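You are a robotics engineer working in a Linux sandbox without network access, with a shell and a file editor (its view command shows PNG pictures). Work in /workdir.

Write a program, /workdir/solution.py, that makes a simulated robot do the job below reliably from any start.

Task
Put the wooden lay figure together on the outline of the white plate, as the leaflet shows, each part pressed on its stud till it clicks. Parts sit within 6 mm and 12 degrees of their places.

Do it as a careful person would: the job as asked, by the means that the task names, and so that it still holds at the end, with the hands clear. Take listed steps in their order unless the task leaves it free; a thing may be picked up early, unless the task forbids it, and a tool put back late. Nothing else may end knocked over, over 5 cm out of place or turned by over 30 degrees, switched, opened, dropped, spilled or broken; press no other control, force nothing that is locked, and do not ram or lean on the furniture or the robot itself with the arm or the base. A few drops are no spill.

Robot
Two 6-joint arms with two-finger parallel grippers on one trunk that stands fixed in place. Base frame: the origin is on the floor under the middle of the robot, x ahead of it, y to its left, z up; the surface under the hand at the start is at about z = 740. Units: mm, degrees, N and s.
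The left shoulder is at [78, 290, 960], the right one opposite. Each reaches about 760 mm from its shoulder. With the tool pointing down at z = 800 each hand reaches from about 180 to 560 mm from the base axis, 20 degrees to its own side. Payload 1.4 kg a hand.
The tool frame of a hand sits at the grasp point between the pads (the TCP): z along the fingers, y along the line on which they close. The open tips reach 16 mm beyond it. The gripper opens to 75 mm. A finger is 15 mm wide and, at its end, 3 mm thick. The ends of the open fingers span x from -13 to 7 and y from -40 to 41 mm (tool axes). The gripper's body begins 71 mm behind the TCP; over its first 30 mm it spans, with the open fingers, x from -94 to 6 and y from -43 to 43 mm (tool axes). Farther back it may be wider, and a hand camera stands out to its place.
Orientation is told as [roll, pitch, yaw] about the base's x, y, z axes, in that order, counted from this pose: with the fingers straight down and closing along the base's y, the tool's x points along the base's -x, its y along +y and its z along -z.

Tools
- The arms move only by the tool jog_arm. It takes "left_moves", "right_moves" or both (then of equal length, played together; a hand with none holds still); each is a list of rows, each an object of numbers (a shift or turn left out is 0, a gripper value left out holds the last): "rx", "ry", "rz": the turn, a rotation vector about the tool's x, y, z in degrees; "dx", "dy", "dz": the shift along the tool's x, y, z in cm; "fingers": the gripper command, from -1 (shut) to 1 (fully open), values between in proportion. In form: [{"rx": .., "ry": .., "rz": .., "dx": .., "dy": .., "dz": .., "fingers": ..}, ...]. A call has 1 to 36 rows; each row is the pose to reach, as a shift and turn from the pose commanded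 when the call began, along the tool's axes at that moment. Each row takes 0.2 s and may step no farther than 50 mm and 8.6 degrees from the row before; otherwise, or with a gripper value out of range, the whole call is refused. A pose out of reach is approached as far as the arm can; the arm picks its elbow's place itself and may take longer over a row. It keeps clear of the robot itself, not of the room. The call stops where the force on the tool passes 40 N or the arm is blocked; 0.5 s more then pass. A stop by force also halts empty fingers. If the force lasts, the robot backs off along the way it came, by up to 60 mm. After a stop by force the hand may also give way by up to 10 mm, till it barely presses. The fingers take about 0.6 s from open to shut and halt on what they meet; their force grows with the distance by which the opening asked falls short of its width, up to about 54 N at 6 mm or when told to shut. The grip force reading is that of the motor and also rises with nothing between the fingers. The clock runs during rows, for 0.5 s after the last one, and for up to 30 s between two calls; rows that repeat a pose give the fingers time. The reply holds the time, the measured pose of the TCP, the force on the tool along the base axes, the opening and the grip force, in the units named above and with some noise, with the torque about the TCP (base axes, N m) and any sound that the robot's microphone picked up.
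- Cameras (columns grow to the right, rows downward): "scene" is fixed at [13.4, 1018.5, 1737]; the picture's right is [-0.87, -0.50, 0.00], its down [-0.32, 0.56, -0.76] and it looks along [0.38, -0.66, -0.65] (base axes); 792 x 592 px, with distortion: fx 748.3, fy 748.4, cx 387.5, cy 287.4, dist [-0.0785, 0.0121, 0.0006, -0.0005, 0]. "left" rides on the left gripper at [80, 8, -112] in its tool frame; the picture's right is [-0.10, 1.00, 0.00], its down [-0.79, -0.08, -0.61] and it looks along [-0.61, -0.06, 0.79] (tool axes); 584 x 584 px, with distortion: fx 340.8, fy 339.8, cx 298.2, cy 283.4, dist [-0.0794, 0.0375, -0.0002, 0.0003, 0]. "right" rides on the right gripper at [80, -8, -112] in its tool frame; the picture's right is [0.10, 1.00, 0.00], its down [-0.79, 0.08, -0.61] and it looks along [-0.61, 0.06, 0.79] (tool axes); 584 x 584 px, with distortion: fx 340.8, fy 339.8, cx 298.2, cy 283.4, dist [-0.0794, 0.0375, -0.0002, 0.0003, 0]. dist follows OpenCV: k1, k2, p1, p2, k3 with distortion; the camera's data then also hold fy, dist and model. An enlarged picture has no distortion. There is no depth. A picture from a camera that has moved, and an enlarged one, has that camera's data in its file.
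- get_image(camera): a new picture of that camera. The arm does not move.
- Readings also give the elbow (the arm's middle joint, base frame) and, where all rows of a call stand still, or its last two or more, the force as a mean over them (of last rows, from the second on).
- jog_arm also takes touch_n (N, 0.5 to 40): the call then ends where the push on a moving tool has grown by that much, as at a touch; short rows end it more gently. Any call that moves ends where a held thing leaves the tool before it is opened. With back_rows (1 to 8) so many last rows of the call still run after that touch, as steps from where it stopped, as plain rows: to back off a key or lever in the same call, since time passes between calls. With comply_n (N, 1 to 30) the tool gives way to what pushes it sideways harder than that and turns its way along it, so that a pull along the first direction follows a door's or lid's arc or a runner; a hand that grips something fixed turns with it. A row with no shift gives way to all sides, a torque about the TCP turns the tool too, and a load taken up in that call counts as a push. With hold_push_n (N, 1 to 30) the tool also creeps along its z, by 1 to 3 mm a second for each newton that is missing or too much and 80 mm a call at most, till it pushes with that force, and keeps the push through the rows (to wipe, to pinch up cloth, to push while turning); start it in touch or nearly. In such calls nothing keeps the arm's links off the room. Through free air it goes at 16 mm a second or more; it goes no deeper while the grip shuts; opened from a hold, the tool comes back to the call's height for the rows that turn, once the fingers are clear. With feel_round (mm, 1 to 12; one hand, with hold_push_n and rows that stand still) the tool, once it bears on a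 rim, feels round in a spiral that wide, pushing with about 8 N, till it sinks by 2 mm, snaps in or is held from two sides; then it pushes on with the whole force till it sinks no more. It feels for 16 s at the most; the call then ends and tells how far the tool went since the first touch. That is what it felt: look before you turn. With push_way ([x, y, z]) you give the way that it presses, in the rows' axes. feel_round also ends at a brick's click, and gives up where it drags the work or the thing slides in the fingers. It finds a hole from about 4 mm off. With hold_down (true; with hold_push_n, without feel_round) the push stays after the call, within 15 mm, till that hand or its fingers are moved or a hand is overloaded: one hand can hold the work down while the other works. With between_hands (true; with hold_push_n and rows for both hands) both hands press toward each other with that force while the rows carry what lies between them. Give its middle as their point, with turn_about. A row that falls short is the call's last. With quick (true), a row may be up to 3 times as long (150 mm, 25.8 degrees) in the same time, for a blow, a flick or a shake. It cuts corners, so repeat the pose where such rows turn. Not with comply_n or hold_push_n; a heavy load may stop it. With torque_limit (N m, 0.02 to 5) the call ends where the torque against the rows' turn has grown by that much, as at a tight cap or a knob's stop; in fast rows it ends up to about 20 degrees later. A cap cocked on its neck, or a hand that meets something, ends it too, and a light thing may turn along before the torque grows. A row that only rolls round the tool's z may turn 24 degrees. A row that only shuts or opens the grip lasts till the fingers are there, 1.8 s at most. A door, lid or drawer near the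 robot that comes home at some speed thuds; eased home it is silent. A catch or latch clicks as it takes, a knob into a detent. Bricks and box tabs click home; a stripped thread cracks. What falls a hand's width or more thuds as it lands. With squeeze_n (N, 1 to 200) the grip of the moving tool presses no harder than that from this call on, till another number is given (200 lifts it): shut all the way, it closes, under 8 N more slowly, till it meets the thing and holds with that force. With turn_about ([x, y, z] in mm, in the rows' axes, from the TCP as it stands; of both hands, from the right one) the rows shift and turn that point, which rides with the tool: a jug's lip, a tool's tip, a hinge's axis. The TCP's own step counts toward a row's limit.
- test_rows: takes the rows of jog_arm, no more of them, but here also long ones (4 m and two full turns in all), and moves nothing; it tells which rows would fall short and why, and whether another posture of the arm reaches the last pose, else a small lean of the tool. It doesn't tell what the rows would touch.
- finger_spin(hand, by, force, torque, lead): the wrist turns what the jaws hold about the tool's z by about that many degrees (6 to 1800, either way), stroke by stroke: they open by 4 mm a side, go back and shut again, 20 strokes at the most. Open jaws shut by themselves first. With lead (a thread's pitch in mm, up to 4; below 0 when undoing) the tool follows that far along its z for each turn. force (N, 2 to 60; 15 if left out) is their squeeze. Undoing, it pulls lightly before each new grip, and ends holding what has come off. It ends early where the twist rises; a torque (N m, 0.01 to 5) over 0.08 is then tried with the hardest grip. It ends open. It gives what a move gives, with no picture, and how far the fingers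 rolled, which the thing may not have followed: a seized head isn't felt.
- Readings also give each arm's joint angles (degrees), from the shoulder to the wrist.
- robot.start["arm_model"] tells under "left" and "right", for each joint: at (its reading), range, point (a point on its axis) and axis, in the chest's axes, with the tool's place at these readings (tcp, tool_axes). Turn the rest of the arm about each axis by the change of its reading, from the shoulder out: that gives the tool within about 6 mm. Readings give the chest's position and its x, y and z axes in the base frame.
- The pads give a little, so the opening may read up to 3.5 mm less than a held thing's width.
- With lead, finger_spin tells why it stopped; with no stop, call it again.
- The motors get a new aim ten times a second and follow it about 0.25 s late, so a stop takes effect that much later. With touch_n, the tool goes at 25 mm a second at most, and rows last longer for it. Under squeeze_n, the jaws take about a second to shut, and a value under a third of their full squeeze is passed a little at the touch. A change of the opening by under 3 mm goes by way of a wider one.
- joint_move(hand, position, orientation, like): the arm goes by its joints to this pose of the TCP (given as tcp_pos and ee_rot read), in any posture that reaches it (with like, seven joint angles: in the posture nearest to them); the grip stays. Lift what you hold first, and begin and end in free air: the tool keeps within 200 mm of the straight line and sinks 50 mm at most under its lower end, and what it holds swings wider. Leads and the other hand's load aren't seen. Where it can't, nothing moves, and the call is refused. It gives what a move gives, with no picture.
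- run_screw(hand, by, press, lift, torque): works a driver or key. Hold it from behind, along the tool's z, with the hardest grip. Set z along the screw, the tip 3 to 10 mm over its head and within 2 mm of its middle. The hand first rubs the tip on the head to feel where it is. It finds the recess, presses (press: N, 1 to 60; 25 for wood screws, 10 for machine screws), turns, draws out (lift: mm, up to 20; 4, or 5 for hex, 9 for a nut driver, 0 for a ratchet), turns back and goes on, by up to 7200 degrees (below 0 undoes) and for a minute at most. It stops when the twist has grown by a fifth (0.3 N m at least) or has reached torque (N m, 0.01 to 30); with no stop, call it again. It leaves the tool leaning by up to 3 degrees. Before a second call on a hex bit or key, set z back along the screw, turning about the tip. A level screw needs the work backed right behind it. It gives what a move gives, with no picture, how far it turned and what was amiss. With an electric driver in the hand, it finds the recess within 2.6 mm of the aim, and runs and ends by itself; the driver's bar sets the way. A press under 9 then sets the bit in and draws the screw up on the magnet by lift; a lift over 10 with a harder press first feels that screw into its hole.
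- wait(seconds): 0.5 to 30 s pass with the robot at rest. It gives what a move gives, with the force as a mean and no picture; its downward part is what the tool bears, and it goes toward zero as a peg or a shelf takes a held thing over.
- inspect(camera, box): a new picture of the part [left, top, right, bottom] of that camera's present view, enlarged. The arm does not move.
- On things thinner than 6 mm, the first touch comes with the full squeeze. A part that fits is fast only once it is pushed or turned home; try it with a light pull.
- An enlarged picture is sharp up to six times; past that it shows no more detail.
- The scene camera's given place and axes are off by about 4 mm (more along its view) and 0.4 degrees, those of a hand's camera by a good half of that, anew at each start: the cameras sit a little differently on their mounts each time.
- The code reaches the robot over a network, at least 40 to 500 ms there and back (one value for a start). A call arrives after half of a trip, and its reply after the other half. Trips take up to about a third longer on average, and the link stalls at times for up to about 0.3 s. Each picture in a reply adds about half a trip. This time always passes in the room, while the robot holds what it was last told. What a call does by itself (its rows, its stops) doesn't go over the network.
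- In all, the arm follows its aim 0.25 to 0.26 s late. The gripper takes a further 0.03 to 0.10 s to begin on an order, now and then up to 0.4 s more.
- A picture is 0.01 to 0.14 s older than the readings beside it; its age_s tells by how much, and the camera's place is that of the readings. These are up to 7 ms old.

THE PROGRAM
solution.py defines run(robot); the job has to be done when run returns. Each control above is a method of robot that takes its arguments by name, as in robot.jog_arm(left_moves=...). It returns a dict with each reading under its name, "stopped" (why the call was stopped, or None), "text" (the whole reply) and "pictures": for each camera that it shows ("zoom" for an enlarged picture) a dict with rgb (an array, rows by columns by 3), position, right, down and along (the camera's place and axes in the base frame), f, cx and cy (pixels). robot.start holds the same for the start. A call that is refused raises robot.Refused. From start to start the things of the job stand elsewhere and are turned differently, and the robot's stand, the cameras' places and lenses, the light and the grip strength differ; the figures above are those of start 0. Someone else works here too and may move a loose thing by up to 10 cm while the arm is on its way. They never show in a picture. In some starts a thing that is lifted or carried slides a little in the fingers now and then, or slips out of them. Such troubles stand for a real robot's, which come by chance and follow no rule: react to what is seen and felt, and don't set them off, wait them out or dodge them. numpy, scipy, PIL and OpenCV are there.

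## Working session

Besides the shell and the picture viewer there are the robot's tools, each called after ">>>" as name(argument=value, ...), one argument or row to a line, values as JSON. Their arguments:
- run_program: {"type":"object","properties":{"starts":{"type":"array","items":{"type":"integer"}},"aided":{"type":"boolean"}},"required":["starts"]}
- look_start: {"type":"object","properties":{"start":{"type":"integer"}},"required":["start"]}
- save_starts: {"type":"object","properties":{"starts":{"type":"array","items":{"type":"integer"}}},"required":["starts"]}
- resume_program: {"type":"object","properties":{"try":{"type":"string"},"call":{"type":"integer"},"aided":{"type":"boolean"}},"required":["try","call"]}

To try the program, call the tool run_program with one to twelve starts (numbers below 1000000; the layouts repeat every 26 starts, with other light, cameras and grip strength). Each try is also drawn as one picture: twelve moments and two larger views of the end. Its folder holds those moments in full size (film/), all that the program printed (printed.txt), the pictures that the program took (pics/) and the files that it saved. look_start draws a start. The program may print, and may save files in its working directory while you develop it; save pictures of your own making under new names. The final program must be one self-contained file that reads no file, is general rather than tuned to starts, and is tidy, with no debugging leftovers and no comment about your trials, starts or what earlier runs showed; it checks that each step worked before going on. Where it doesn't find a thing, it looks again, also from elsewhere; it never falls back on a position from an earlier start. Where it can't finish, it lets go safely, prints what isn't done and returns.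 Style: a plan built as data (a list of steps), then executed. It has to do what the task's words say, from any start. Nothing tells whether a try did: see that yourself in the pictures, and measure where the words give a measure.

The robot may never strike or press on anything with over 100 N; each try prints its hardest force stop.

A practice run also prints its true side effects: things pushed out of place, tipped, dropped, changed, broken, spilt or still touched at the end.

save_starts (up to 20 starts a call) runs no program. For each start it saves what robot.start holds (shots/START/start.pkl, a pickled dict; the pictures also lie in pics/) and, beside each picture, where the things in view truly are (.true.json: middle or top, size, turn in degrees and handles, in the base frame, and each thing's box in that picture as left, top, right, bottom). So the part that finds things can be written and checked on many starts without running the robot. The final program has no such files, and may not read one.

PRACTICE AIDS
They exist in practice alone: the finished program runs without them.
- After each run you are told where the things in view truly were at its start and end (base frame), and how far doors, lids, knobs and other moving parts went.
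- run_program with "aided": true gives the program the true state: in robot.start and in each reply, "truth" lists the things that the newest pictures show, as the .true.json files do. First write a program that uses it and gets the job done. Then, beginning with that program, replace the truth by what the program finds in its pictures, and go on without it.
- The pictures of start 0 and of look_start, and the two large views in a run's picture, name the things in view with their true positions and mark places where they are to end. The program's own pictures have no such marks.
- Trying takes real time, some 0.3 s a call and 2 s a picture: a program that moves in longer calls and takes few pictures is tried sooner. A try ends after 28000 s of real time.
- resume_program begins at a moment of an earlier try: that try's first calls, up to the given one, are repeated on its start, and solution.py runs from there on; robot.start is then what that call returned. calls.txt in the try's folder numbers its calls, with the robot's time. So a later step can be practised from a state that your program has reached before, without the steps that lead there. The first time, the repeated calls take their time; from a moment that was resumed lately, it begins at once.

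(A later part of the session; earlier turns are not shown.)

```bash
cd /workdir; cat src/a_geometry.py src/b_kit.py src/c_arm.py
```

```text
"""Puts the wooden lay figure together on its plate.

Every part is found by fitting its solid model to the pictures.  The hand camera then tells where the held
part's eye lies against the stud, and the arm is corrected till the two agree before it presses.
Lengths are in mm and angles in degrees; poses are 4 x 4 matrices in the base frame unless said otherwise.
"""
import re
from dataclasses import dataclass, replace
from functools import cached_property, lru_cache

import cv2
import numpy as np
from numpy.linalg import inv, norm
from scipy.optimize import linear_sum_assignment
from scipy.spatial import ConvexHull
from scipy.spatial.transform import Rotation

cv2.setNumThreads(1)

# ------------------------------------------------------------------------------------------------ geometry

X, Y, Z = np.eye(3)
HERE = np.eye(4)


def unit(v):
    v = np.asarray(v, float)
    return v / np.maximum(norm(v, axis=-1, keepdims=True), 1e-12)


def turn(vector):
    """Rotation matrix of a rotation vector."""
    return Rotation.from_rotvec(vector, degrees=True).as_matrix()


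def turn_of(R):
    return Rotation.from_matrix(R).as_rotvec(degrees=True)


def turn_between(a, b):
    axis = np.cross(a, b)
    return turn(unit(axis) * np.degrees(np.arctan2(norm(axis), np.dot(a, b))))


def pose(R=None, p=(0, 0, 0)):
    R, p = np.eye(3) if R is None else np.asarray(R), np.asarray(p, float)
    T = np.zeros(np.broadcast_shapes(R.shape[:-2], p.shape[:-1]) + (4, 4))
    T[..., :3, :3], T[..., :3, 3], T[..., 3, 3] = R, p, 1
    return T


def apply(T, points):
    points = np.asarray(points, float)
    if points.ndim == 1:
        return T[..., :3, :3] @ points + T[..., :3, 3]
    return points @ np.swapaxes(T[..., :3, :3], -1, -2) + T[..., None, :3, 3]


def shifted(T, by):
    return pose(p=by) @ T


def turned_about(point, R):
    return pose(R, point - R @ point)


def heading(T):
    return np.degrees(np.arctan2(T[..., 1, 0], T[..., 0, 0]))


def tilt(T):
    return np.degrees(np.arccos(np.clip(T[..., 2, 2], -1, 1)))


def wrapped(angle):
    return (angle + 180) % 360 - 180


def blend(A, B, t):
    return pose(turn(t * turn_of(B[:3, :3] @ A[:3, :3].T)) @ A[:3, :3], A[:3, 3] + t * (B[:3, 3] - A[:3, 3]))


def gap(A, B):
    """Distance and angle between two poses."""
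    return norm(A[:3, 3] - B[:3, 3]), norm(turn_of(A[:3, :3].T @ B[:3, :3]))


# ------------------------------------------------------------------------------------------------- the kit

LUG_RADIUS, LUG_TOP, EYE_BOTTOM, EYE_TOP, HOLE_RADIUS = 8.0, 7.5, 7.7, 15.5, 3.25
STUD_RADIUS, STUD_TOP, PLATE_STUD_TOP, BODY_START = 2.95, 15.0, 17.0, 9.5
PLATE_CORNERS = np.array([[-226, -95.6], [243.8, -95.6], [243.8, 99], [-226, 99]])
PELVIS_PLAN = np.array([[-20, 17], [-20, -17], [6, -27], [15, -24], [15, 24], [6, 27]])

# Bodies: half widths at nine even stations; height at the start, the highest point and the end; the share of
# the height up to which the sides stand upright.
BODIES = {
    "waist": ([11, 12, 12.7, 13, 13, 13, 12.7, 12, 11], (17.6, 19, 17.6), .48),
    "chest": ([14, 17.1, 20, 22.8, 25, 26.3, 26.9, 26.7, 26], (18, 22, 20), .5),
    "neck": ([7.4, 7.2, 7.05, 7, 7, 7, 7.05, 7.2, 7.4], (17, 17, 17), .47),
    "head": ([7, 10.5, 12.9, 14.3, 14.9, 14.7, 13.9, 11.4, 7.2], (18, 22, 18), .44),
    "thigh": ([9.5, 11.1, 11.9, 11.8, 11.5, 10.8, 10, 9.1, 8], (18, 20, 16.8), .51),
    "shin": ([8.1, 9.4, 10, 9.8, 9.5, 8.8, 8, 7.2, 6.45], (16.7, 18, 15.6), .52),
    "foot": ([7, 7.85, 8.45, 8.8, 8.95, 8.7, 7.9, 6.4, 4.1], (15.2, 16, 14), .58),
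    "upper arm": ([8, 8.8, 9.3, 9.45, 9.35, 9.1, 8.75, 8.15, 7.5], (16.7, 18, 16.2), .52),
    "forearm": ([7.05, 7.85, 8.35, 8.45, 8.15, 7.65, 7.2, 6.6, 6], (15.8, 17, 14.9), .59),
    "hand": ([6, 7, 7.75, 8, 8, 8, 7.75, 7, 6], (14, 16, 14), .59),
    "bag": ([12, 12.95, 13.9, 14.75, 15.6, 16.3, 16.9, 17.5, 18], (14.8, 16, 16), .65),
}

# The leaflet, step by step: the part, what it is pressed onto, where its eye and its far end lie on the outline
# (origin at the plate's stud, x towards the feet), and where its own studs stand.
LEAFLET = [
    ("wooden pelvis", None, (0, 0), (25, 0), [(-30, 0), (25, -18), (25, 18)]),
    ("wooden waist", "wooden pelvis", (-30, 0), (-66, 2), [(-66, 2)]),
    ("wooden chest", "wooden waist", (-66, 2), (-130, 3), [(-130, 3), (-112, -36), (-112, 41)]),
    ("wooden neck", "wooden chest", (-130, 3), (-160, 1), [(-160, 1)]),
    ("wooden head", "wooden neck", (-160, 1), (-207, -2), []),
    ("dark thigh", "wooden pelvis", (25, 18), (103, 44), [(103, 44)]),
    ("pale thigh", "wooden pelvis", (25, -18), (106, -31), [(106, -31)]),
    ("dark shin", "dark thigh", (103, 44), (184, 34), [(184, 34)]),
    ("pale shin", "pale thigh", (106, -31), (188, -36), [(188, -36)]),
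    ("dark foot", "dark shin", (184, 34), (222, 45), []),
    ("pale foot", "pale shin", (188, -36), (225, -50), []),
    ("dark upper arm", "wooden chest", (-112, 41), (-64, 80), [(-64, 80)]),
    ("pale upper arm", "wooden chest", (-112, -36), (-62, -72), [(-62, -72)]),
    ("dark forearm", "dark upper arm", (-64, 80), (-13, 62), [(-13, 62)]),
    ("pale forearm", "pale upper arm", (-62, -72), (-8, -68), [(-8, -68)]),
    ("dark hand", "dark forearm", (-13, 62), (23, 72), []),
    ("pale hand", "pale forearm", (-8, -68), (34, -68), [(34, -68)]),
    ("red bag", "pale hand", (34, -68), (73, -68), []),
]

RIM, CREASE, LINE, BORDER = range(4)  # kinds of contour: against the background, within a part, printed, the plate's edge


def ring(centre, radius, z, n=28):
    a = np.arange(n) * 2 * np.pi / n
    return np.c_[centre[0] + radius * np.cos(a), centre[1] + radius * np.sin(a), np.full(n, z)]


def prism(plan, z0, z1):
    return np.array([[*p[:2], z] for p in plan for z in (z0, z1)], float)


def bar(a, b, z0, z1):
    side = 5 * np.cross(Z, unit([*(b - a)[:2], 0]))[:2]
    return prism([a[:2] + side, a[:2] - side, b[:2] + side, b[:2] - side], z0, z1)


def stud(at, bottom, top):
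    return np.vstack([ring(at, STUD_RADIUS, bottom, 12), ring(at, STUD_RADIUS, top - 2.5, 12), ring(at, 1.45, top, 12)])


def along(polygon, step):
    """Evenly spaced points and tangents round a closed polygon."""
    points, tangents = [], []
    for a, b in zip(polygon, np.roll(polygon, -1, 0)):
        n = max(1, round(norm(b - a) / step))
        points.append(a + np.outer((np.arange(n) + .5) / n, b - a))
        tangents.append(np.tile(unit(b - a), (n, 1)))
    return np.vstack(points), np.vstack(tangents)


class Solid:
    """A convex piece."""

    def __init__(self, points):
        self.hull = ConvexHull(points)
        self.points = self.hull.points[self.hull.vertices]
        self.planes = np.unique(self.hull.equations.round(3), axis=0)
        self.centre = (self.points.min(0) + self.points.max(0)) / 2
        self.radius = norm(self.points - self.centre, axis=1).max()

    def depth(self, points):
        """How far outside the points lie (below 0: inside)."""
        return (points @ self.planes[:, :3].T + self.planes[:, 3]).max(-1)

    def crossed(self, points, eye, grow):
        """Which lines of sight meet the piece: in front of their point, and anywhere."""
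        front, anywhere = np.zeros((2, len(points)), bool)
        rays = eye - points
        off = norm(np.cross(self.centre - points, rays), axis=1) / norm(rays, axis=1)
        k = np.flatnonzero(off < self.radius + grow + .1)
        if len(k):
            start = points[k] @ self.planes[:, :3].T + self.planes[:, 3]
            rate = rays[k] @ self.planes[:, :3].T + 1e-9
            t = (grow - start) / rate
            enter, leave = np.where(rate < 0, t, -9).max(1), np.where(rate > 0, t, 9).min(1)
            anywhere[k] = enter < leave
            front[k] = anywhere[k] & (leave > 0) & (enter < 1) | (start.max(1) < .1)
        return front, anywhere

    def skin(self, density=3):
        """Points strewn over the surface, so many to the square mm."""
        a, b, c = np.moveaxis(self.hull.points[self.hull.simplices], 1, 0)
        k = np.repeat(np.arange(len(a)), np.ceil(density * norm(np.cross(b - a, c - a), axis=1) / 2).astype(int))
        weights = np.random.default_rng(0).dirichlet([1, 1, 1], len(k)).T[..., None]
        return np.vstack([self.points, weights[0] * a[k] + weights[1] * b[k] + weights[2] * c[k]])

    def edges(self, step):
        """Rows of point, tangent, the normals of the two faces and length along the piece's edges."""
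        hull, rows = self.hull, []
        normals = hull.equations[:, :3]
        for face, (corners, neighbours) in enumerate(zip(hull.simplices, hull.neighbors)):
            for k, other in enumerate(neighbours):
                if other > face and normals[face] @ normals[other] < .99999:
                    a, b = hull.points[corners[k - 1]], hull.points[corners[k - 2]]
                    length = norm(b - a)
                    n = max(1, round(length / step))
                    rest = [*((b - a) / length), *normals[face], *normals[other], length / n]
                    rows += [[*(a + (i + .5) / n * (b - a)), *rest] for i in range(n)]
        return np.array(rows)


@dataclass
class Contour:
    points: np.ndarray
    normals: np.ndarray  # across both the edge and the line of sight, outwards
    kinds: np.ndarray
    lengths: np.ndarray

    def __getitem__(self, k):
        return Contour(self.points[k], self.normals[k], self.kinds[k], self.lengths[k])

    def moved(self, T):
        return Contour(apply(T, self.points), self.normals @ T[:3, :3].T, self.kinds, self.lengths)

    @staticmethod
    def of(points, tangents, outwards, kinds, lengths, eye):
        normals = unit(np.cross(tangents, eye - points))
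        normals *= np.where((normals * outwards).sum(1) < 0, -1, 1)[:, None]
        return Contour(points, normals, kinds, lengths)

    @staticmethod
    def joined(contours):
        return Contour(*(np.concatenate(field) for field in zip(*(vars(c).values() for c in contours))))


class Shape:
    """Convex pieces, with the rims of a hole through them at the given heights."""

    def __init__(self, pieces, hole=()):
        self.solids = [Solid(p) for p in pieces]
        self.corners = np.vstack([s.points for s in self.solids])
        self.middle = (self.corners.min(0) + self.corners.max(0)) / 2
        self.radius = norm(self.corners - self.middle, axis=1).max()
        edges = [s.edges(1.0) for s in self.solids]
        owners = [np.full(len(e), i) for i, e in enumerate(edges)]
        for z, up in zip(hole, (-Z, Z)):
            points, tangents = along(ring((0, 0), HOLE_RADIUS, z, 20), 9)
            edges.append(np.c_[points, tangents, np.tile([*up, *up, 1.5], (len(points), 1))])
            owners.append(np.full(len(points), -1))
        self.edge, self.owner = np.vstack(edges), np.concatenate(owners)
        self.sharp = ((self.edge[:, 6:9] * self.edge[:, 9:12]).sum(1) < .6) | (self.owner < 0)

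    @cached_property
    def skin(self):
        return np.vstack([s.skin() for s in self.solids])

    def pieces(self, T, grow=0.):
        return [apply(T, s.points + grow * unit(s.points - s.centre) if grow else s.points) for s in self.solids]

    def hides(self, points, eye, grow):
        hidden = np.zeros(len(points), bool)
        rays = eye - points
        k = np.flatnonzero(norm(np.cross(self.middle - points, rays), axis=1) < (self.radius + grow) * norm(rays, axis=1))
        if len(k):
            for solid in self.solids:
                hidden[k] |= solid.crossed(points[k], eye, grow)[0]
        return hidden

    def contour(self, eye):
        rays = eye - self.edge[:, :3]
        first, second = (self.edge[:, 6:9] * rays).sum(1) > 0, (self.edge[:, 9:12] * rays).sum(1) > 0
        k = np.flatnonzero((first != second) | (self.sharp & first & second))
        edge, owner, rim = self.edge[k], self.owner[k], (first != second)[k]
        seen = np.ones(len(k), bool)
        for i, solid in enumerate(self.solids):
            others = np.flatnonzero((owner != i) & seen)
            lifted = edge[others, :3] + .2 * edge[others, 6:9] * (owner[others, None] < 0)
            front, anywhere = solid.crossed(lifted, eye, -.05)
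            seen[others[front]] = False
            rim[others[anywhere]] = False
        edge = edge[seen]
        return Contour.of(edge[:, :3], edge[:, 3:6], edge[:, 6:9] + edge[:, 9:12], np.where(rim[seen], RIM, CREASE),
                          edge[:, 12], eye)


class Part(Shape):
    """A part in its own frame: the origin under its eye, x along it, z up."""

    def __init__(self, name, parent, eye, end, studs):
        self.name, self.parent = name, parent
        shade, self.kind = name.split(" ", 1)
        self.colour = "pale" if shade == "wooden" else shade
        way = np.subtract(end, eye)
        self.length = norm(way)
        self.seat = pose(turn(Z * np.degrees(np.arctan2(way[1], way[0]))), [*eye, 0])
        self.studs = [apply(inv(self.seat), [*s, 0]) for s in studs]
        if self.kind == "pelvis":
            self.plan, hole = PELVIS_PLAN, (0, 20)
            top = self.plan.mean(0) + .8 * (self.plan - self.plan.mean(0))
            pieces = [np.vstack([prism(self.plan, 0, 15.2), prism(top, 20, 20)])]
        else:
            widths, heights, upright = BODIES[self.kind]
            xs = np.linspace(BODY_START, self.length - (BODY_START if studs else 0), 9)
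            self.plan = np.vstack([np.c_[xs, np.negative(widths)], np.c_[xs, widths][::-1]])
            hole = EYE_BOTTOM, EYE_TOP
            pieces = [self.body(xs, np.array(widths), heights, upright),
                      prism(ring((0, 0), LUG_RADIUS, 0), EYE_BOTTOM, EYE_TOP), bar(4 * X, 11.5 * X, EYE_BOTTOM, EYE_TOP)]
        for at in self.studs:
            inwards = -np.sign(at[1]) * Y if abs(at[1]) > 30 else -np.sign(at[0]) * X
            pieces += [prism(ring(at, LUG_RADIUS, 0), 0, LUG_TOP), stud(at, LUG_TOP, STUD_TOP),
                       bar(at, at + 16 * inwards, 0, LUG_TOP)]
        super().__init__(pieces, hole)

    @staticmethod
    def body(xs, widths, heights, upright):
        peak = widths.argmax()
        ends = np.where(np.arange(9) < peak, 0, -1)
        swell = (widths - widths[ends]) / np.maximum(widths[peak] - widths[ends], 1e-6)
        low = np.array(heights)[ends]
        arc, sections = np.linspace(0, np.pi, 11), []
        for x, w, h in zip(xs, widths, low + swell.clip(0, 1) * (heights[1] - low)):
            dome = h * (upright + (1 - upright) * np.sin(arc))
            sections += [np.c_[np.full(11, x), w * np.cos(arc), dome], [[x, w, 0], [x, -w, 0]]]
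        return np.vstack(sections)


class Plate(Shape):
    """The white plate: its printed outline, its edges and its stud."""

    def __init__(self, parts):
        super().__init__([stud((0, 0), 0, PLATE_STUD_TOP)])
        self.figures = [apply(p.seat, np.c_[p.plan, np.zeros(len(p.plan))]) for p in parts]
        self.figures += [ring(p.seat[:2, 3], 7.92, 0, 36) for p in parts]
        lines = [along(f, 1.5) for f in self.figures]
        border = along(np.c_[PLATE_CORNERS, np.zeros(4)], 3)
        self.points, self.tangents = (np.vstack(x) for x in zip(*lines, border))
        self.kinds = np.where(np.arange(len(self.points)) < len(self.points) - len(border[0]), LINE, BORDER)

    def contour(self, eye):
        return Contour.of(self.points, self.tangents, np.cross(self.tangents, Z), self.kinds,
                          np.full(len(self.points), 1.5), eye)


PARTS = {row[0]: Part(*row) for row in LEAFLET}
PLATE = Plate(PARTS.values())


# ------------------------------------------------------------------------------------- the arms and grippers

SIDE = {"left": 1, "right": -1}
DOWN = np.diag([-1., 1, -1])  # the tool's axes at roll, pitch and yaw 0
UPPER_ARM, FOREARM, ELBOW_OFFSET, WRIST_LINK, HAND_LENGTH, HAND_OFFSET = 264.04, 252.21, 13.76, 74.05, 166.28, 44.0
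JOINT_RANGE = np.array([[-148, 173], [-88, 118], [2, 175], [-88, 88], [2, 178], [-118, 118]])
FULL_STRETCH, FULL_OPENING, FINGER_TIP = 516.0, 75.0, 16.0


def joints_for(hand, T):
    """Joint angles and the stretch from shoulder to wrist for tool poses."""
    s, x, z = SIDE[hand], T[..., :3, 0], T[..., :3, 2]
    wrist = T[..., :3, 3] - HAND_LENGTH * z - HAND_OFFSET * x - [60, 300 * s, 960]
    bearing = np.arctan2(wrist[..., 1], wrist[..., 0])
    out = np.stack([np.cos(bearing), np.sin(bearing), 0 * bearing], -1)
    pitch = np.arctan2((z * out).sum(-1), z[..., 2]) % (2 * np.pi)
    r = np.hypot(wrist[..., 0], wrist[..., 1]) - 20 - WRIST_LINK * np.sin(pitch)
    h = wrist[..., 2] - WRIST_LINK * np.cos(pitch)
    stretch = np.hypot(r, h)
    bend = np.arccos(np.clip((stretch ** 2 - UPPER_ARM ** 2 - FOREARM ** 2) / (2 * UPPER_ARM * FOREARM), -1, 1))
    lift = np.arctan2(r, h) - np.arctan2(FOREARM * np.sin(bend), UPPER_ARM + FOREARM * np.cos(bend))
    swing = np.arcsin(np.clip((z * np.cross(Z, out)).sum(-1), -1, 1))
    x0 = np.cos(pitch)[..., None] * out - np.sin(pitch)[..., None] * Z
    roll = np.arctan2((x * np.cross(z, x0)).sum(-1), (x * x0).sum(-1))
    q = np.degrees(np.stack([-s * bearing, lift, bend, pitch - lift - bend, s * swing, -s * roll], -1))
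    return q + [0, 0, ELBOW_OFFSET, -ELBOW_OFFSET, 90, 0], stretch


def tool_for(hand, q):
    s = SIDE[hand]
    R = turn(-s * q[0] * Z)
    p = np.array([60, 300 * s, 960]) + 20 * R[:, 0]
    for angle, length in ((q[1], UPPER_ARM), (q[2] - ELBOW_OFFSET, FOREARM), (q[3] + ELBOW_OFFSET, WRIST_LINK)):
        R = R @ turn(angle * Y)
        p = p + length * R[:, 2]
    R = R @ turn(-s * (q[4] - 90) * X) @ turn(-s * q[5] * Z)
    return pose(R, p + HAND_LENGTH * R[:, 2] + HAND_OFFSET * R[:, 0])


def read_tool(reading, hand):
    R = Rotation.from_euler("xyz", reading[hand + "_ee_rot"], degrees=True).as_matrix() @ DOWN
    return pose(R, reading[hand + "_tcp_pos"])


# A finger in sections: z, x from and to, and the inner and outer face counted from the pad.
FINGER = np.array([[16, -4, 6.5, 0, 2.8], [-12, -31, 6.5, .3, 7.5], [-36, -56, 6.5, .8, 16.5], [-54, -94, 6.5, 1, 23.5],
                   [-72, -96, 6.5, 1, 25]])


def finger_piece(opening, side, sections):
    return np.array([[x, side * (opening / 2 + y), z] for z, x0, x1, y0, y1 in sections for x in (x0, x1) for y in (y0, y1)])


@lru_cache(maxsize=None)
def gripper_shape(opening):
    fingers = [finger_piece(opening, side, sections) for side in (-1, 1) for sections in (FINGER[:2], FINGER[1:])]
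    return Shape([prism([(-96, -46), (-96, 46), (8, -46), (8, 46)], -101, -66)] + fingers)


def finger_tips(opening):
    """The ends of the fingers, with only their outline against the background to go by."""
    tips = Shape([finger_piece(opening, side, FINGER[:2]) for side in (-1, 1)])
    free = tips.edge[:, 2] > FINGER[1, 0] + .5
    tips.edge, tips.owner, tips.sharp = tips.edge[free], tips.owner[free], np.zeros(free.sum(), bool)
    return tips


@lru_cache(maxsize=None)
def gripper_points(opening):
    """Points along the edges of the fingers, and with some room to spare round the gripper's body and camera."""
    z = np.r_[16:-12:-2.5, -12:-70:-5]
    x0, x1, y0, y1 = (np.interp(-z, -FINGER[:, 0], FINGER[:, i]) for i in (1, 2, 3, 4))
    spare = np.interp(-z, [0, 60], [0, 4])
    edges = [np.c_[x, side * (opening / 2 + y), z] for side in (-1, 1) for x in (x0 - spare, x1 + spare) for y in (y0, y1 + spare)]
    tips = [[1.2, side * (opening / 2 + y), FINGER_TIP] for side in (-1, 1) for y in FINGER[0, 3:]]
    body = along(np.array([[-100, -49, -64], [10, -49, -64], [10, 49, -64], [-100, 49, -64.]]), 10)[0]
    camera = [[x, y, z] for x in (62, 100) for y in (-30, -10, 10, 30) for z in (-92, -135)]
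    wrist = [[x, y, z] for x in (-50, 90) for y in (-48, 0, 48) for z in (-135, -200)]
    return np.vstack(edges + [tips, body, camera, wrist])


def outside_gripper(points, opening):
    """How far the nearest of each set of points keeps from the gripper, its camera and its wrist."""
    rear = Solid(prism([(-100, -49), (-100, 49), (105, -49), (105, 49)], -200, -88))
    return np.min([solid.depth(points).min(-1) for solid in [rear, *gripper_shape(opening).solids]], axis=0)
```

```bash
cd /workdir; cat src/d_vision.py src/e_motion.py
```

```text
# -------------------------------------------------------------------------------------- fitting to pictures


WARMTH = np.array([1, .45], np.float32)  # weights of red over green and of green over blue


def camera_pose(picture):
    R = np.array([picture["right"], picture["down"], picture["along"]], float).T
    return pose(Rotation.from_matrix(R).as_matrix(), picture["position"])


@dataclass
class Fit:
    T: np.ndarray
    share: float  # of the contour in sight that lies on an edge of the picture
    seen: float  # length of that contour
    spread: np.ndarray  # covariance of the turn and the shift
    score: float = 0.  # takes in how well the silhouette fits as well


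class View:
    """An enlarged (so undistorted) picture and the best known pose of its camera."""

    def __init__(self, picture, T=None):
        self.f, self.centre = picture["f"], np.array([picture["cx"], picture["cy"]])
        self.rgb = np.ascontiguousarray(picture["rgb"])
        self.size = np.array(self.rgb.shape[1::-1])
        self.T = camera_pose(picture) if T is None else T
        self.blind = []  # shapes and poses, in the camera's frame, that block the view
        self.tone = np.log(self.rgb.astype(np.float32) + 12)
        self.smoothed = {}

    def image(self, blur):
        if blur not in self.smoothed:
            self.smoothed[blur] = cv2.GaussianBlur(np.sqrt(self.rgb.astype(np.float32) + 4), (0, 0), blur)
        return self.smoothed[blur]

    def pixels(self, local):
        return local[..., :2] / np.maximum(local[..., 2:], 1) * self.f + self.centre

    def project(self, points):
        return self.pixels(apply(inv(self.T), points))

    def inside(self, pixels, border=3):
        return ((pixels > border) & (pixels < self.size - 1 - border)).all(-1)

    def on_level(self, pixels, z):
        rays = np.concatenate([(pixels - self.centre) / self.f, np.ones_like(pixels[..., :1])], -1) @ self.T[:3, :3].T
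        return self.T[:3, 3] + rays * (z - self.T[2, 3]) / np.minimum(rays[..., 2:], -1e-3)

    def shade(self):
        return self.tone[..., 1]

    def warmth(self):
        return -np.diff(cv2.GaussianBlur(self.tone, (0, 0), .8), axis=2) @ WARMTH

    def painted(self, pieces):
        """The pixels that convex pieces cover."""
        mask = np.zeros(self.rgb.shape[:2], np.uint8)
        for piece in pieces:
            local = apply(inv(self.T), piece)
            ahead, behind = local[local[:, 2] >= 25], local[local[:, 2] < 25]
            if len(ahead):
                cuts = ahead[:, None] + (behind - ahead[:, None]) * (25 - ahead[:, None, 2:]) / (behind - ahead[:, None])[..., 2:]
                pixels = self.pixels(np.vstack([ahead, cuts.reshape(-1, 3)]))
                cv2.fillConvexPoly(mask, cv2.convexHull(pixels.round().astype(np.int32)), 1)
        return mask > 0

    def blocked(self):
        return self.painted([piece for shape, at in self.blind for piece in shape.pieces(self.T @ at, 2.5)])

    def outline(self, group, T, others=()):
        """What the camera sees of a group of placed shapes at the pose T, in the group's frame."""
        to_camera = inv(self.T) @ T
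        eye = inv(to_camera)[:3, 3]
        blockers = [(s, inv(to_camera) @ at, 1.2) for s, at in self.blind] + [(s, inv(T) @ at, .6) for s, at in others]
        found = []
        for shape, at in group:
            middle = apply(to_camera @ at, shape.middle)
            if shape is not PLATE and not self.inside(self.pixels(middle), -self.f * shape.radius / max(middle[2], 1)):
                continue
            contour = shape.contour(apply(inv(at), eye)).moved(at)
            local = apply(to_camera, contour.points)
            contour = contour[self.inside(self.pixels(local)) & (local[:, 2] > 30) & (local[:, 2] < 4000)]
            for other, where, grow in blockers + [(s, w, .6) for s, w in group if s is not shape]:
                back = inv(where)
                contour = contour[~other.hides(apply(back, contour.points), apply(back, eye), grow)]
            found.append(contour)
        return Contour.joined(found) if found else Contour(np.zeros((0, 3)), np.zeros((0, 3)), np.zeros(0), np.zeros(0))

    def profiles(self, contour, T, reach):
        """Edge strength across each contour point, out to reach pixels to both sides."""
        to_camera = inv(self.T) @ T
        local = apply(to_camera, contour.points)
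        normals = unit((contour.normals @ to_camera[:3, :3].T)[:, :2])
        step = .5 if reach <= 4 else 1. if reach <= 12 else 2.
        offsets = np.arange(-reach - 3 * step, reach + 3.1 * step, step)
        places = self.pixels(local)[:, None] + offsets[:, None] * normals[:, None]
        values = cv2.remap(self.image(max(.8, .8 * step)), places.astype(np.float32), None, cv2.INTER_LINEAR,
                           borderMode=cv2.BORDER_REPLICATE)
        slope = values[:, 4:-2] - values[:, 2:-4]
        strength = np.sqrt((slope ** 2).sum(2))
        kinds = contour.kinds[:, None]
        if reach > 4:
            warmer_inside = slope[..., 2] - slope[..., 0]
            strength = np.where(kinds == RIM, (2 * warmer_inside).clip(0) + .4 * strength, strength)
        grey = values.sum(2)
        line = (grey[:, :-6] + grey[:, 6:] - 2 * grey[:, 3:-3]).clip(0) * .3
        strength = np.where(kinds == LINE, line if reach <= 12 else slope.sum(2).clip(0) * .6, strength)
        return local, normals, offsets[3:-3], strength

    def edges(self, contour, T, reach):
        """For each contour point: the way to the likeliest edge in pixels, and whether there is one."""
        local, normals, offsets, strength = self.profiles(contour, T, reach)
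        peaks = np.zeros_like(strength)
        peaks[:, 1:-1] = strength[:, 1:-1] * (strength[:, 1:-1] >= np.maximum(strength[:, :-2], strength[:, 2:]))
        k = (np.sqrt(peaks) * np.exp(-.5 * (offsets / reach) ** 2)).argmax(1).clip(1, len(offsets) - 2)
        rows = np.arange(len(k))
        a, b, c = strength[rows, k - 1], strength[rows, k], strength[rows, k + 1]
        way = offsets[k] + (offsets[1] - offsets[0]) * np.clip(.5 * (a - c) / np.minimum(a - 2 * b + c, -1e-6), -.5, .5)
        return local, normals, way, peaks[rows, k] > .1

    def fit(self, group, T, sigma, reaches=(10, 6, 4, 3, 2), pivot=None, others=(), prior=None):
        """Refines the pose of a group.  sigma: how far it may turn and shift from the prior about the pivot."""
        prior = T if prior is None else prior
        pivot = group[0][0].middle if pivot is None else pivot
        stiffness = np.diag(1 / np.square(np.broadcast_to(sigma, 6).astype(float)))
        contour = drawn = None
        for reach in reaches:
            if contour is None or gap(drawn, T)[0] > 1.5 or gap(drawn, T)[1] > 2:
                contour, drawn = self.outline(group, T, others), T
            used = contour if reach <= 4 else contour[contour.kinds != CREASE]
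            if len(used.points) < 12:
                return Fit(T, 0, 0, inv(stiffness))
            local, normals, way, found = self.edges(used, T, reach)
            push = np.c_[normals, -(normals * local[:, :2]).sum(1) / local[:, 2]] * (self.f / local[:, 2:])
            push = push @ self.T[:3, :3].T
            centre = apply(T, pivot)
            J = np.c_[np.radians(np.cross(apply(T, used.points) - centre, push)), push]
            strayed = np.r_[turn_of(T[:3, :3] @ prior[:3, :3].T), centre - apply(prior, pivot)]
            trust = found * used.lengths * np.where(used.kinds == CREASE, .6, 1) / max(1, reach / 3) ** 2
            change = np.zeros(6)
            for softness in (.6, .4, .25, .25, .25):
                weights = trust / (1 + ((way - J @ change) / (softness * reach)) ** 2)
                information = J.T @ (J * weights[:, None]) + stiffness
                change = np.linalg.solve(information, J.T @ (weights * way) - stiffness @ strayed)
            T = shifted(turned_about(centre, turn(change[:3])), change[3:]) @ T
        good = found & (np.abs(way - J @ change) < .8)
        return Fit(T, used.lengths[good].sum() / used.lengths.sum(), used.lengths.sum(), inv(information))

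    def slides(self, group, T, reach, others=(), count=3):
        """Poses that shift and roll the group's image, by up to reach pixels, onto the picture's edges."""
        contour = self.outline(group, T, others)
        contour = contour[contour.kinds != CREASE]
        contour = contour[::len(contour.points) // 400 + 1]
        if len(contour.points) < 12:
            return [T]
        cell = max(2, round(reach / 16))
        small = cv2.resize(self.image(.6 * cell), None, fx=1 / cell, fy=1 / cell, interpolation=cv2.INTER_AREA)
        n = int(reach / cell) + 1
        slopes = np.stack([cv2.Sobel(small, cv2.CV_32F, *d, scale=.25) for d in ((1, 0), (0, 1))], -1)
        cues = np.stack([2 * (slopes[:, :, 2] - slopes[:, :, 0]), slopes.sum(2)])
        cues = np.pad(cues / (norm(cues, axis=-1, keepdims=True) + .5), ((0, 0), (n, n), (n, n), (0, 0)))
        windows = np.lib.stride_tricks.sliding_window_view(cues, (2 * n + 1, 2 * n + 1), (1, 2))
        to_camera = inv(self.T) @ T
        middle = apply(to_camera, contour.points).mean(0)
        tries = []
        for roll in (0, -3, 3) if reach > 25 else (0,):
            for scale in (1, .95, 1.05) if reach > 25 else (1,):
                moved = shifted(pose(turn(roll * unit(middle))), (scale - 1) * middle) @ to_camera
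                pixels = self.pixels(apply(moved, contour.points))
                k = self.inside(pixels, cell)
                normals = unit((contour.normals[k] @ moved[:3, :3].T)[:, :2]).astype(np.float32)
                column, row = (pixels[k] / cell).astype(int).T
                agree = np.einsum("nkij,nk->nij", windows[(contour.kinds[k] != RIM) * 1, row, column], normals)
                either = contour.kinds[k] == BORDER
                agree[either] = np.abs(agree[either])
                score = (agree.clip(0) ** 2).sum(0)
                for _ in range(count):
                    i, j = np.unravel_index(score.argmax(), score.shape)
                    tries.append((score[i, j], np.array([j - n, i - n]) * cell, moved))
                    score[max(i - 3, 0):i + 4, max(j - 3, 0):j + 4] = 0
        best = []
        for _, shift, moved in sorted(tries, key=lambda t: -t[0]):
            if all(norm(shift - other) > 3 * cell for other, _ in best):
                aim = np.r_[middle[:2] / middle[2] + shift / self.f, 1]
                best.append((shift, self.T @ pose(turn_between(unit(middle), unit(aim))) @ moved))
        return [T for _, T in best[:count]]

    def search(self, group, T, sigma, reach, enough=.7, **options):
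        """Fits a group that may lie up to reach pixels from where it is expected."""
        best = None
        for start in self.slides(group, T, reach, options.get("others", ())):
            fit = self.fit(group, start, sigma, (16, 12, 8, 6, 4, 3, 2), prior=T, **options)
            if best is None or fit.share > best.share:
                best = fit
            if best.share > enough:
                break
        return best




# ------------------------------------------------------------------------------------------ moving the arms

WORK_POINT = np.array([480., 0, 800])
TABLE_TOP, BOARD_TOP, PLATE_TOP = 740.0, 749.0, 758.0

# How far an arm's readings may be off: joint offsets, sag under weight, the mounting of the base and of the
# camera, and the play in the joints.
FAULT_SPREAD = np.array([1.2, 1, 1.2, 3, 1.2, 1.5] + [.2] * 6 + [1, 1, 1, 8, 8, 6] + [.3, .3, .3, 1.5, 1.5, 1.5] + [.1] * 6)
FAULT_SLOTS, PLATE_SLOTS = {"left": slice(0, 30), "right": slice(30, 60)}, slice(60, 63)

RUN_UP = [(0, 8), (5, 10), (5, 10), (2.5, 7), (0, 5), (0, 3.5), (0, 2), (0, 1), (0, .4), (0, 0)]  # aside and up, row by row


def steps(start, end, pace):
    """Poses up to the end that lie one row apart."""
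    distance, angle = gap(start, end)
    n = int(max(distance / pace, angle / 8)) + 1
    return [blend(start, end, (i + 1) / n) for i in range(n)]


def level_pose(x, y, z, angle):
    return pose(turn(np.multiply.outer(angle, Z)), np.stack(np.broadcast_arrays(x, y, z), -1))


def joint_axes(hand, q):
    """A point on each joint's axis, and the axis."""
    s = SIDE[hand]
    R = turn(-s * q[0] * Z)
    points, axes = [np.array([60., 300 * s, 960])], [-s * Z]
    p = points[0] + 20 * R[:, 0]
    for angle, length in ((q[1], UPPER_ARM), (q[2] - ELBOW_OFFSET, FOREARM), (q[3] + ELBOW_OFFSET, WRIST_LINK)):
        points.append(p), axes.append(R[:, 1])
        R = R @ turn(angle * Y)
        p = p + length * R[:, 2]
    return np.array(points + [p, p]), np.array(axes + [-s * R[:, 0], -s * R @ turn(-s * (q[4] - 90) * X)[:, 2]])


def twists(points, axes, at):
    """Turn and shift of the point at, for one degree about each axis."""
    return np.c_[axes, np.radians(np.cross(axes, at - points))].T


def twisted(T, twist):
    return pose(turn(twist[:3]) @ T[:3, :3], T[:3, 3] + twist[3:])


def twist_between(A, B):
    return np.r_[turn_of(B[:3, :3] @ A[:3, :3].T), B[:3, 3] - A[:3, 3]]


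class Belief:
    """A Kalman filter for the faults of both arms' readings and for where the plate lies."""

    def __init__(self):
        self.state, self.spread = np.zeros(63), np.diag(np.r_[FAULT_SPREAD, FAULT_SPREAD, 0, 0, 0] ** 2)
        self.state[[9, 10, 39, 40]] = .55  # the elbow and the wrist sag

    @property
    def plate(self):
        x, y, angle = self.state[PLATE_SLOTS]
        return level_pose(x, y, PLATE_TOP, angle)

    def place_plate(self, T, doubt=0.):
        self.state[PLATE_SLOTS] = *T[:2, 3], heading(T)
        self.spread[PLATE_SLOTS, PLATE_SLOTS] += np.diag([doubt, doubt, doubt / 3]) ** 2

    def learn(self, H, miss, noise):
        gain = self.spread @ H.T @ inv(H @ self.spread @ H.T + noise)
        self.state += gain @ miss
        self.spread = self.spread - gain @ H @ self.spread
        self.spread = (self.spread + self.spread.T) / 2


class Arm:
    """One arm, moved in true poses as far as its fault is known."""

    def __init__(self, robot, hand, belief, sounds):
        self.robot, self.hand, self.belief, self.sounds, self.slots = robot, hand, belief, sounds, FAULT_SLOTS[hand]
        usual = pose(DOWN, WORK_POINT + [0, 150 * SIDE[hand], 0])
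        self.usual = twists(*joint_axes(hand, joints_for(hand, usual)[0]), usual[:3, 3])
        self.usual[:3] = 0
        self.joints = np.zeros(6)
        self.take(robot.start)
        picture = robot.start["pictures"][hand]
        self.mount = self.camera = inv(self.read) @ camera_pose(picture)  # as it is given, and as it is found
        self.lens = picture["f"], np.array([picture["cx"], picture["cy"]]), picture["rgb"].shape[1]

    def effects(self, read):
        """How each entry of the fault turns and shifts the tool."""
        points, axes = joint_axes(self.hand, joints_for(self.hand, read)[0])
        tcp = read[:3, 3]
        joints = twists(points, axes, tcp)
        load = (np.cross(tcp - 110 * read[:3, 2] - points, -Z) * axes).sum(1) / 100
        base = np.c_[twists(WORK_POINT, np.eye(3), tcp), np.eye(6)[:, 3:]]
        return np.c_[joints - self.usual, joints * load, base, np.kron(np.eye(2), read[:3, :3]), joints]

    @property
    def tool(self):
        return twisted(self.read, self.effects(self.read) @ self.belief.state[self.slots])

    def reading_for(self, true):
        read = true
        for _ in range(3):
            read = twisted(true, -self.effects(read) @ self.belief.state[self.slots])
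        return read

    def slack(self, T):
        """How far true poses are from the arm's limits, in degrees of a joint or their like."""
        fault = self.belief.state[self.slots]
        base = shifted(turned_about(WORK_POINT, turn(fault[12:15])), fault[15:18] - self.usual[3:] @ fault[:6])
        q, stretch = joints_for(self.hand, inv(base) @ T)
        q = q - fault[:6]
        return np.minimum(np.minimum(q - JOINT_RANGE[:, 0], JOINT_RANGE[:, 1] - q).min(-1), (FULL_STRETCH - stretch) * .7)

    def sight_plate(self, fit):
        """Learns from the plate's pose as it shows from the tool's believed pose; the fit's pivot is the TCP."""
        tool, plate = self.tool, self.belief.plate
        H = np.zeros((6, 63))
        H[:, self.slots] = self.effects(self.read)
        H[:, PLATE_SLOTS] = -np.c_[np.eye(6)[:, 3:5], twists(plate[:3, 3], Z[None], tool[:3, 3])]
        noise = 9 * fit.spread + np.diag([.01, .01, .01, .03, .03, .03]) ** 2
        self.belief.learn(H, twist_between(tool, plate @ inv(fit.T) @ tool), noise)

    def take(self, reply):
        self.reply, self.read, self.width = reply, read_tool(reply, self.hand), reply[self.hand + "_width"]
        self.force = np.array(reply[self.hand + "_wrist_force"])
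        self.listen(reply)
        joints, belief = joints_for(self.hand, self.read)[0], self.belief
        kept, renewed = np.ones(63), np.zeros(63)
        kept[self.slots][24:] = np.exp(-np.abs(joints - self.joints) / 1.5)
        renewed[self.slots] = FAULT_SPREAD ** 2 * (1 - kept[self.slots] ** 2)
        belief.state *= kept
        belief.spread = belief.spread * np.outer(kept, kept) + np.diag(renewed)
        self.joints = joints
        return reply

    def listen(self, reply):
        for line in reply["text"].splitlines():
            if line.startswith("heard"):
                self.sounds += re.findall(r"snap|pop|thud", line)

    @staticmethod
    def rows(start, path):
        values = [np.r_[turn_of(step[:3, :3]), step[:3, 3] / 10].round(4) for step in inv(start) @ np.array(path)]
        return [dict(zip(("rx", "ry", "rz", "dx", "dy", "dz"), row.tolist())) for row in values]

    def jog(self, path, opening=None, after=0, **options):
        """Runs through read poses that lie one row apart, the fingers moving after so many; tells whether it came through.

        Where the arm falls short, its command is taken back to where it has got to.
        """
        for first in range(0, len(path), 36):
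            rows = self.rows(path[first - 1] if first else self.read, path[first:first + 36])
            for row in rows[max(after - first, 0):] if opening is not None else ():
                row["fingers"] = float(np.clip(opening / FULL_OPENING * 2 - 1, -1, 1))
            reply = self.take(self.robot.jog_arm(**{self.hand + "_moves": rows}, **options))
            if reply["stopped"]:
                return False
            last = path[first:first + 36][-1]
            if "out of reach" in reply["text"] and (gap(last, self.read)[0] > 12 or gap(last, self.read)[1] > 6):
                self.take(self.robot.jog_arm(**{self.hand + "_moves": self.rows(last, steps(last, self.read, 40)[:36])}))
                return False
        return True

    def line(self, *targets, pace=35., **options):
        """Moves straight through true poses, at most pace mm to a row."""
        path = [self.read]
        for target in targets:
            path += steps(path[-1], self.reading_for(target), pace)
        return self.jog(path[1:], **options)

    def nudge(self, by, pace=20., **options):
        return self.jog(steps(self.read, shifted(self.read, by), pace), **options)

    def settle(self, target, within, point=(0, 0, 0), tries=4):
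        """Comes down on a pose in free air till a point of the tool is close enough to its place there.

        Every try ends with the same slow run-up, so that the joints' friction leaves the same error each time.
        """
        aside = SIDE[self.hand] * unit(np.cross(self.read[:3, 3] - [60, 300 * SIDE[self.hand], 0], Z))
        for left in range(tries, -1, -1):
            miss, skew = apply(target, point) - apply(self.tool, point), turn_of(target[:3, :3] @ self.tool[:3, :3].T)
            if norm(miss[:2]) < within and abs(miss[2]) < max(1.5 * within, 1.2) and norm(skew) < 1.3:
                return True
            goal = turned_about(apply(self.read, point), turn(.8 * skew * (norm(skew) > .8))) @ self.read
            run_up = [shifted(goal, miss * (.9 if norm(miss) > 2 else .7) + out * aside + up * Z) for out, up in RUN_UP]
            if not left or not self.jog(steps(self.read, run_up[0], 30) + run_up[1:]):
                return False

    def grip(self, opening, **options):
        return self.jog([self.read] * 2, opening, **options)

    def swing(self, start, end):
        """True poses from start to end with all joints turning evenly."""
        a, b = joints_for(self.hand, start)[0], joints_for(self.hand, end)[0]
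        fine = [tool_for(self.hand, a + (b - a) * i / 12) for i in range(13)]
        n = int(12 * (np.array([gap(*pair) for pair in zip(fine, fine[1:])]) / [42, 7.4]).max()) + 1
        return [tool_for(self.hand, a + (b - a) * i / n) for i in range(1, n)] + [end]

    def viewpoint(self, target, distance, facing=None, row=125):
        """A pose in reach from which the target shows above the fingers, as steeply as may be."""
        f, centre, _ = self.lens
        ray = self.camera[:3, :3] @ unit([0, (row - centre[1]) / f, 1])
        bearing = np.degrees(np.arctan2(target[1] - 300 * SIDE[self.hand], target[0] - 60))
        facing = bearing if facing is None else facing
        yaw, lean = (a.ravel() for a in np.meshgrid(facing + np.arange(-60, 61, 10), np.arange(-10, 61, 5)))
        R = turn(np.outer(yaw, Z)) @ turn(np.outer(-lean, Y)) @ DOWN
        poses = pose(R, target - R @ (distance * ray + self.camera[:3, 3]))
        low = apply(poses, gripper_points(FULL_OPENING))[..., 2].min(-1) < PLATE_TOP + 45
        cost = np.abs(lean + 5) + .5 * np.abs(yaw - facing) + 5 * (14 - self.slack(poses)).clip(0) + 999 * low
        return poses[cost.argmin()]

    def look(self, box=None):
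        box = (0, 0, self.lens[2], self.lens[2]) if box is None else box
        reply = self.robot.inspect(camera=self.hand, box=[int(b) for b in box])
        self.listen(reply)
        picture = reply["pictures"]["zoom"]
        self.read = camera_pose(picture) @ inv(self.mount)
        view = View(picture, self.tool @ self.camera)
        view.blind = [(gripper_shape(round(self.width)), inv(self.camera))]
        return view

    def look_at(self, points, margin=12):
        """An enlarged picture that takes in the points."""
        f, centre, size = self.lens
        local = apply(inv(self.tool @ self.camera), points)
        rays = local[:, :2] / np.maximum(local[:, 2:], 20)
        pixels = rays * (1 - .06 * (rays ** 2).sum(1, keepdims=True).clip(0, 2)) * f + centre
        half = np.clip(np.ptp(pixels, axis=0).max() / 2 + margin, size / 12, size / 2)
        middle = np.clip((pixels.min(0) + pixels.max(0)) / 2, half, size - half)
        return self.look([*(middle - half), *(middle + half)])

    def find_fingers(self):
        """Corrects the camera's place on the gripper by where the fingertips show."""
        size, tips = self.lens[2], finger_tips(self.width)
        view = self.look(np.array([.24, .22, .78, .76]) * size)
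        view.T, view.blind = self.mount, []
        starts = [pose(p=depth * unit(FINGER_TIP * Z - self.mount[:3, 3])) for depth in (0, -4, 4)]
        fits = [view.fit([(tips, HERE)], T, (.2, .2, .2, 3, 3, 3), (20, 16, 12, 8, 6, 4, 3, 2, 2), prior=HERE) for T in starts]
        fit = max(fits, key=lambda f: f.share)
        if fit.share > .65:
            self.camera = inv(fit.T) @ self.mount
        return fit.share > .65
```

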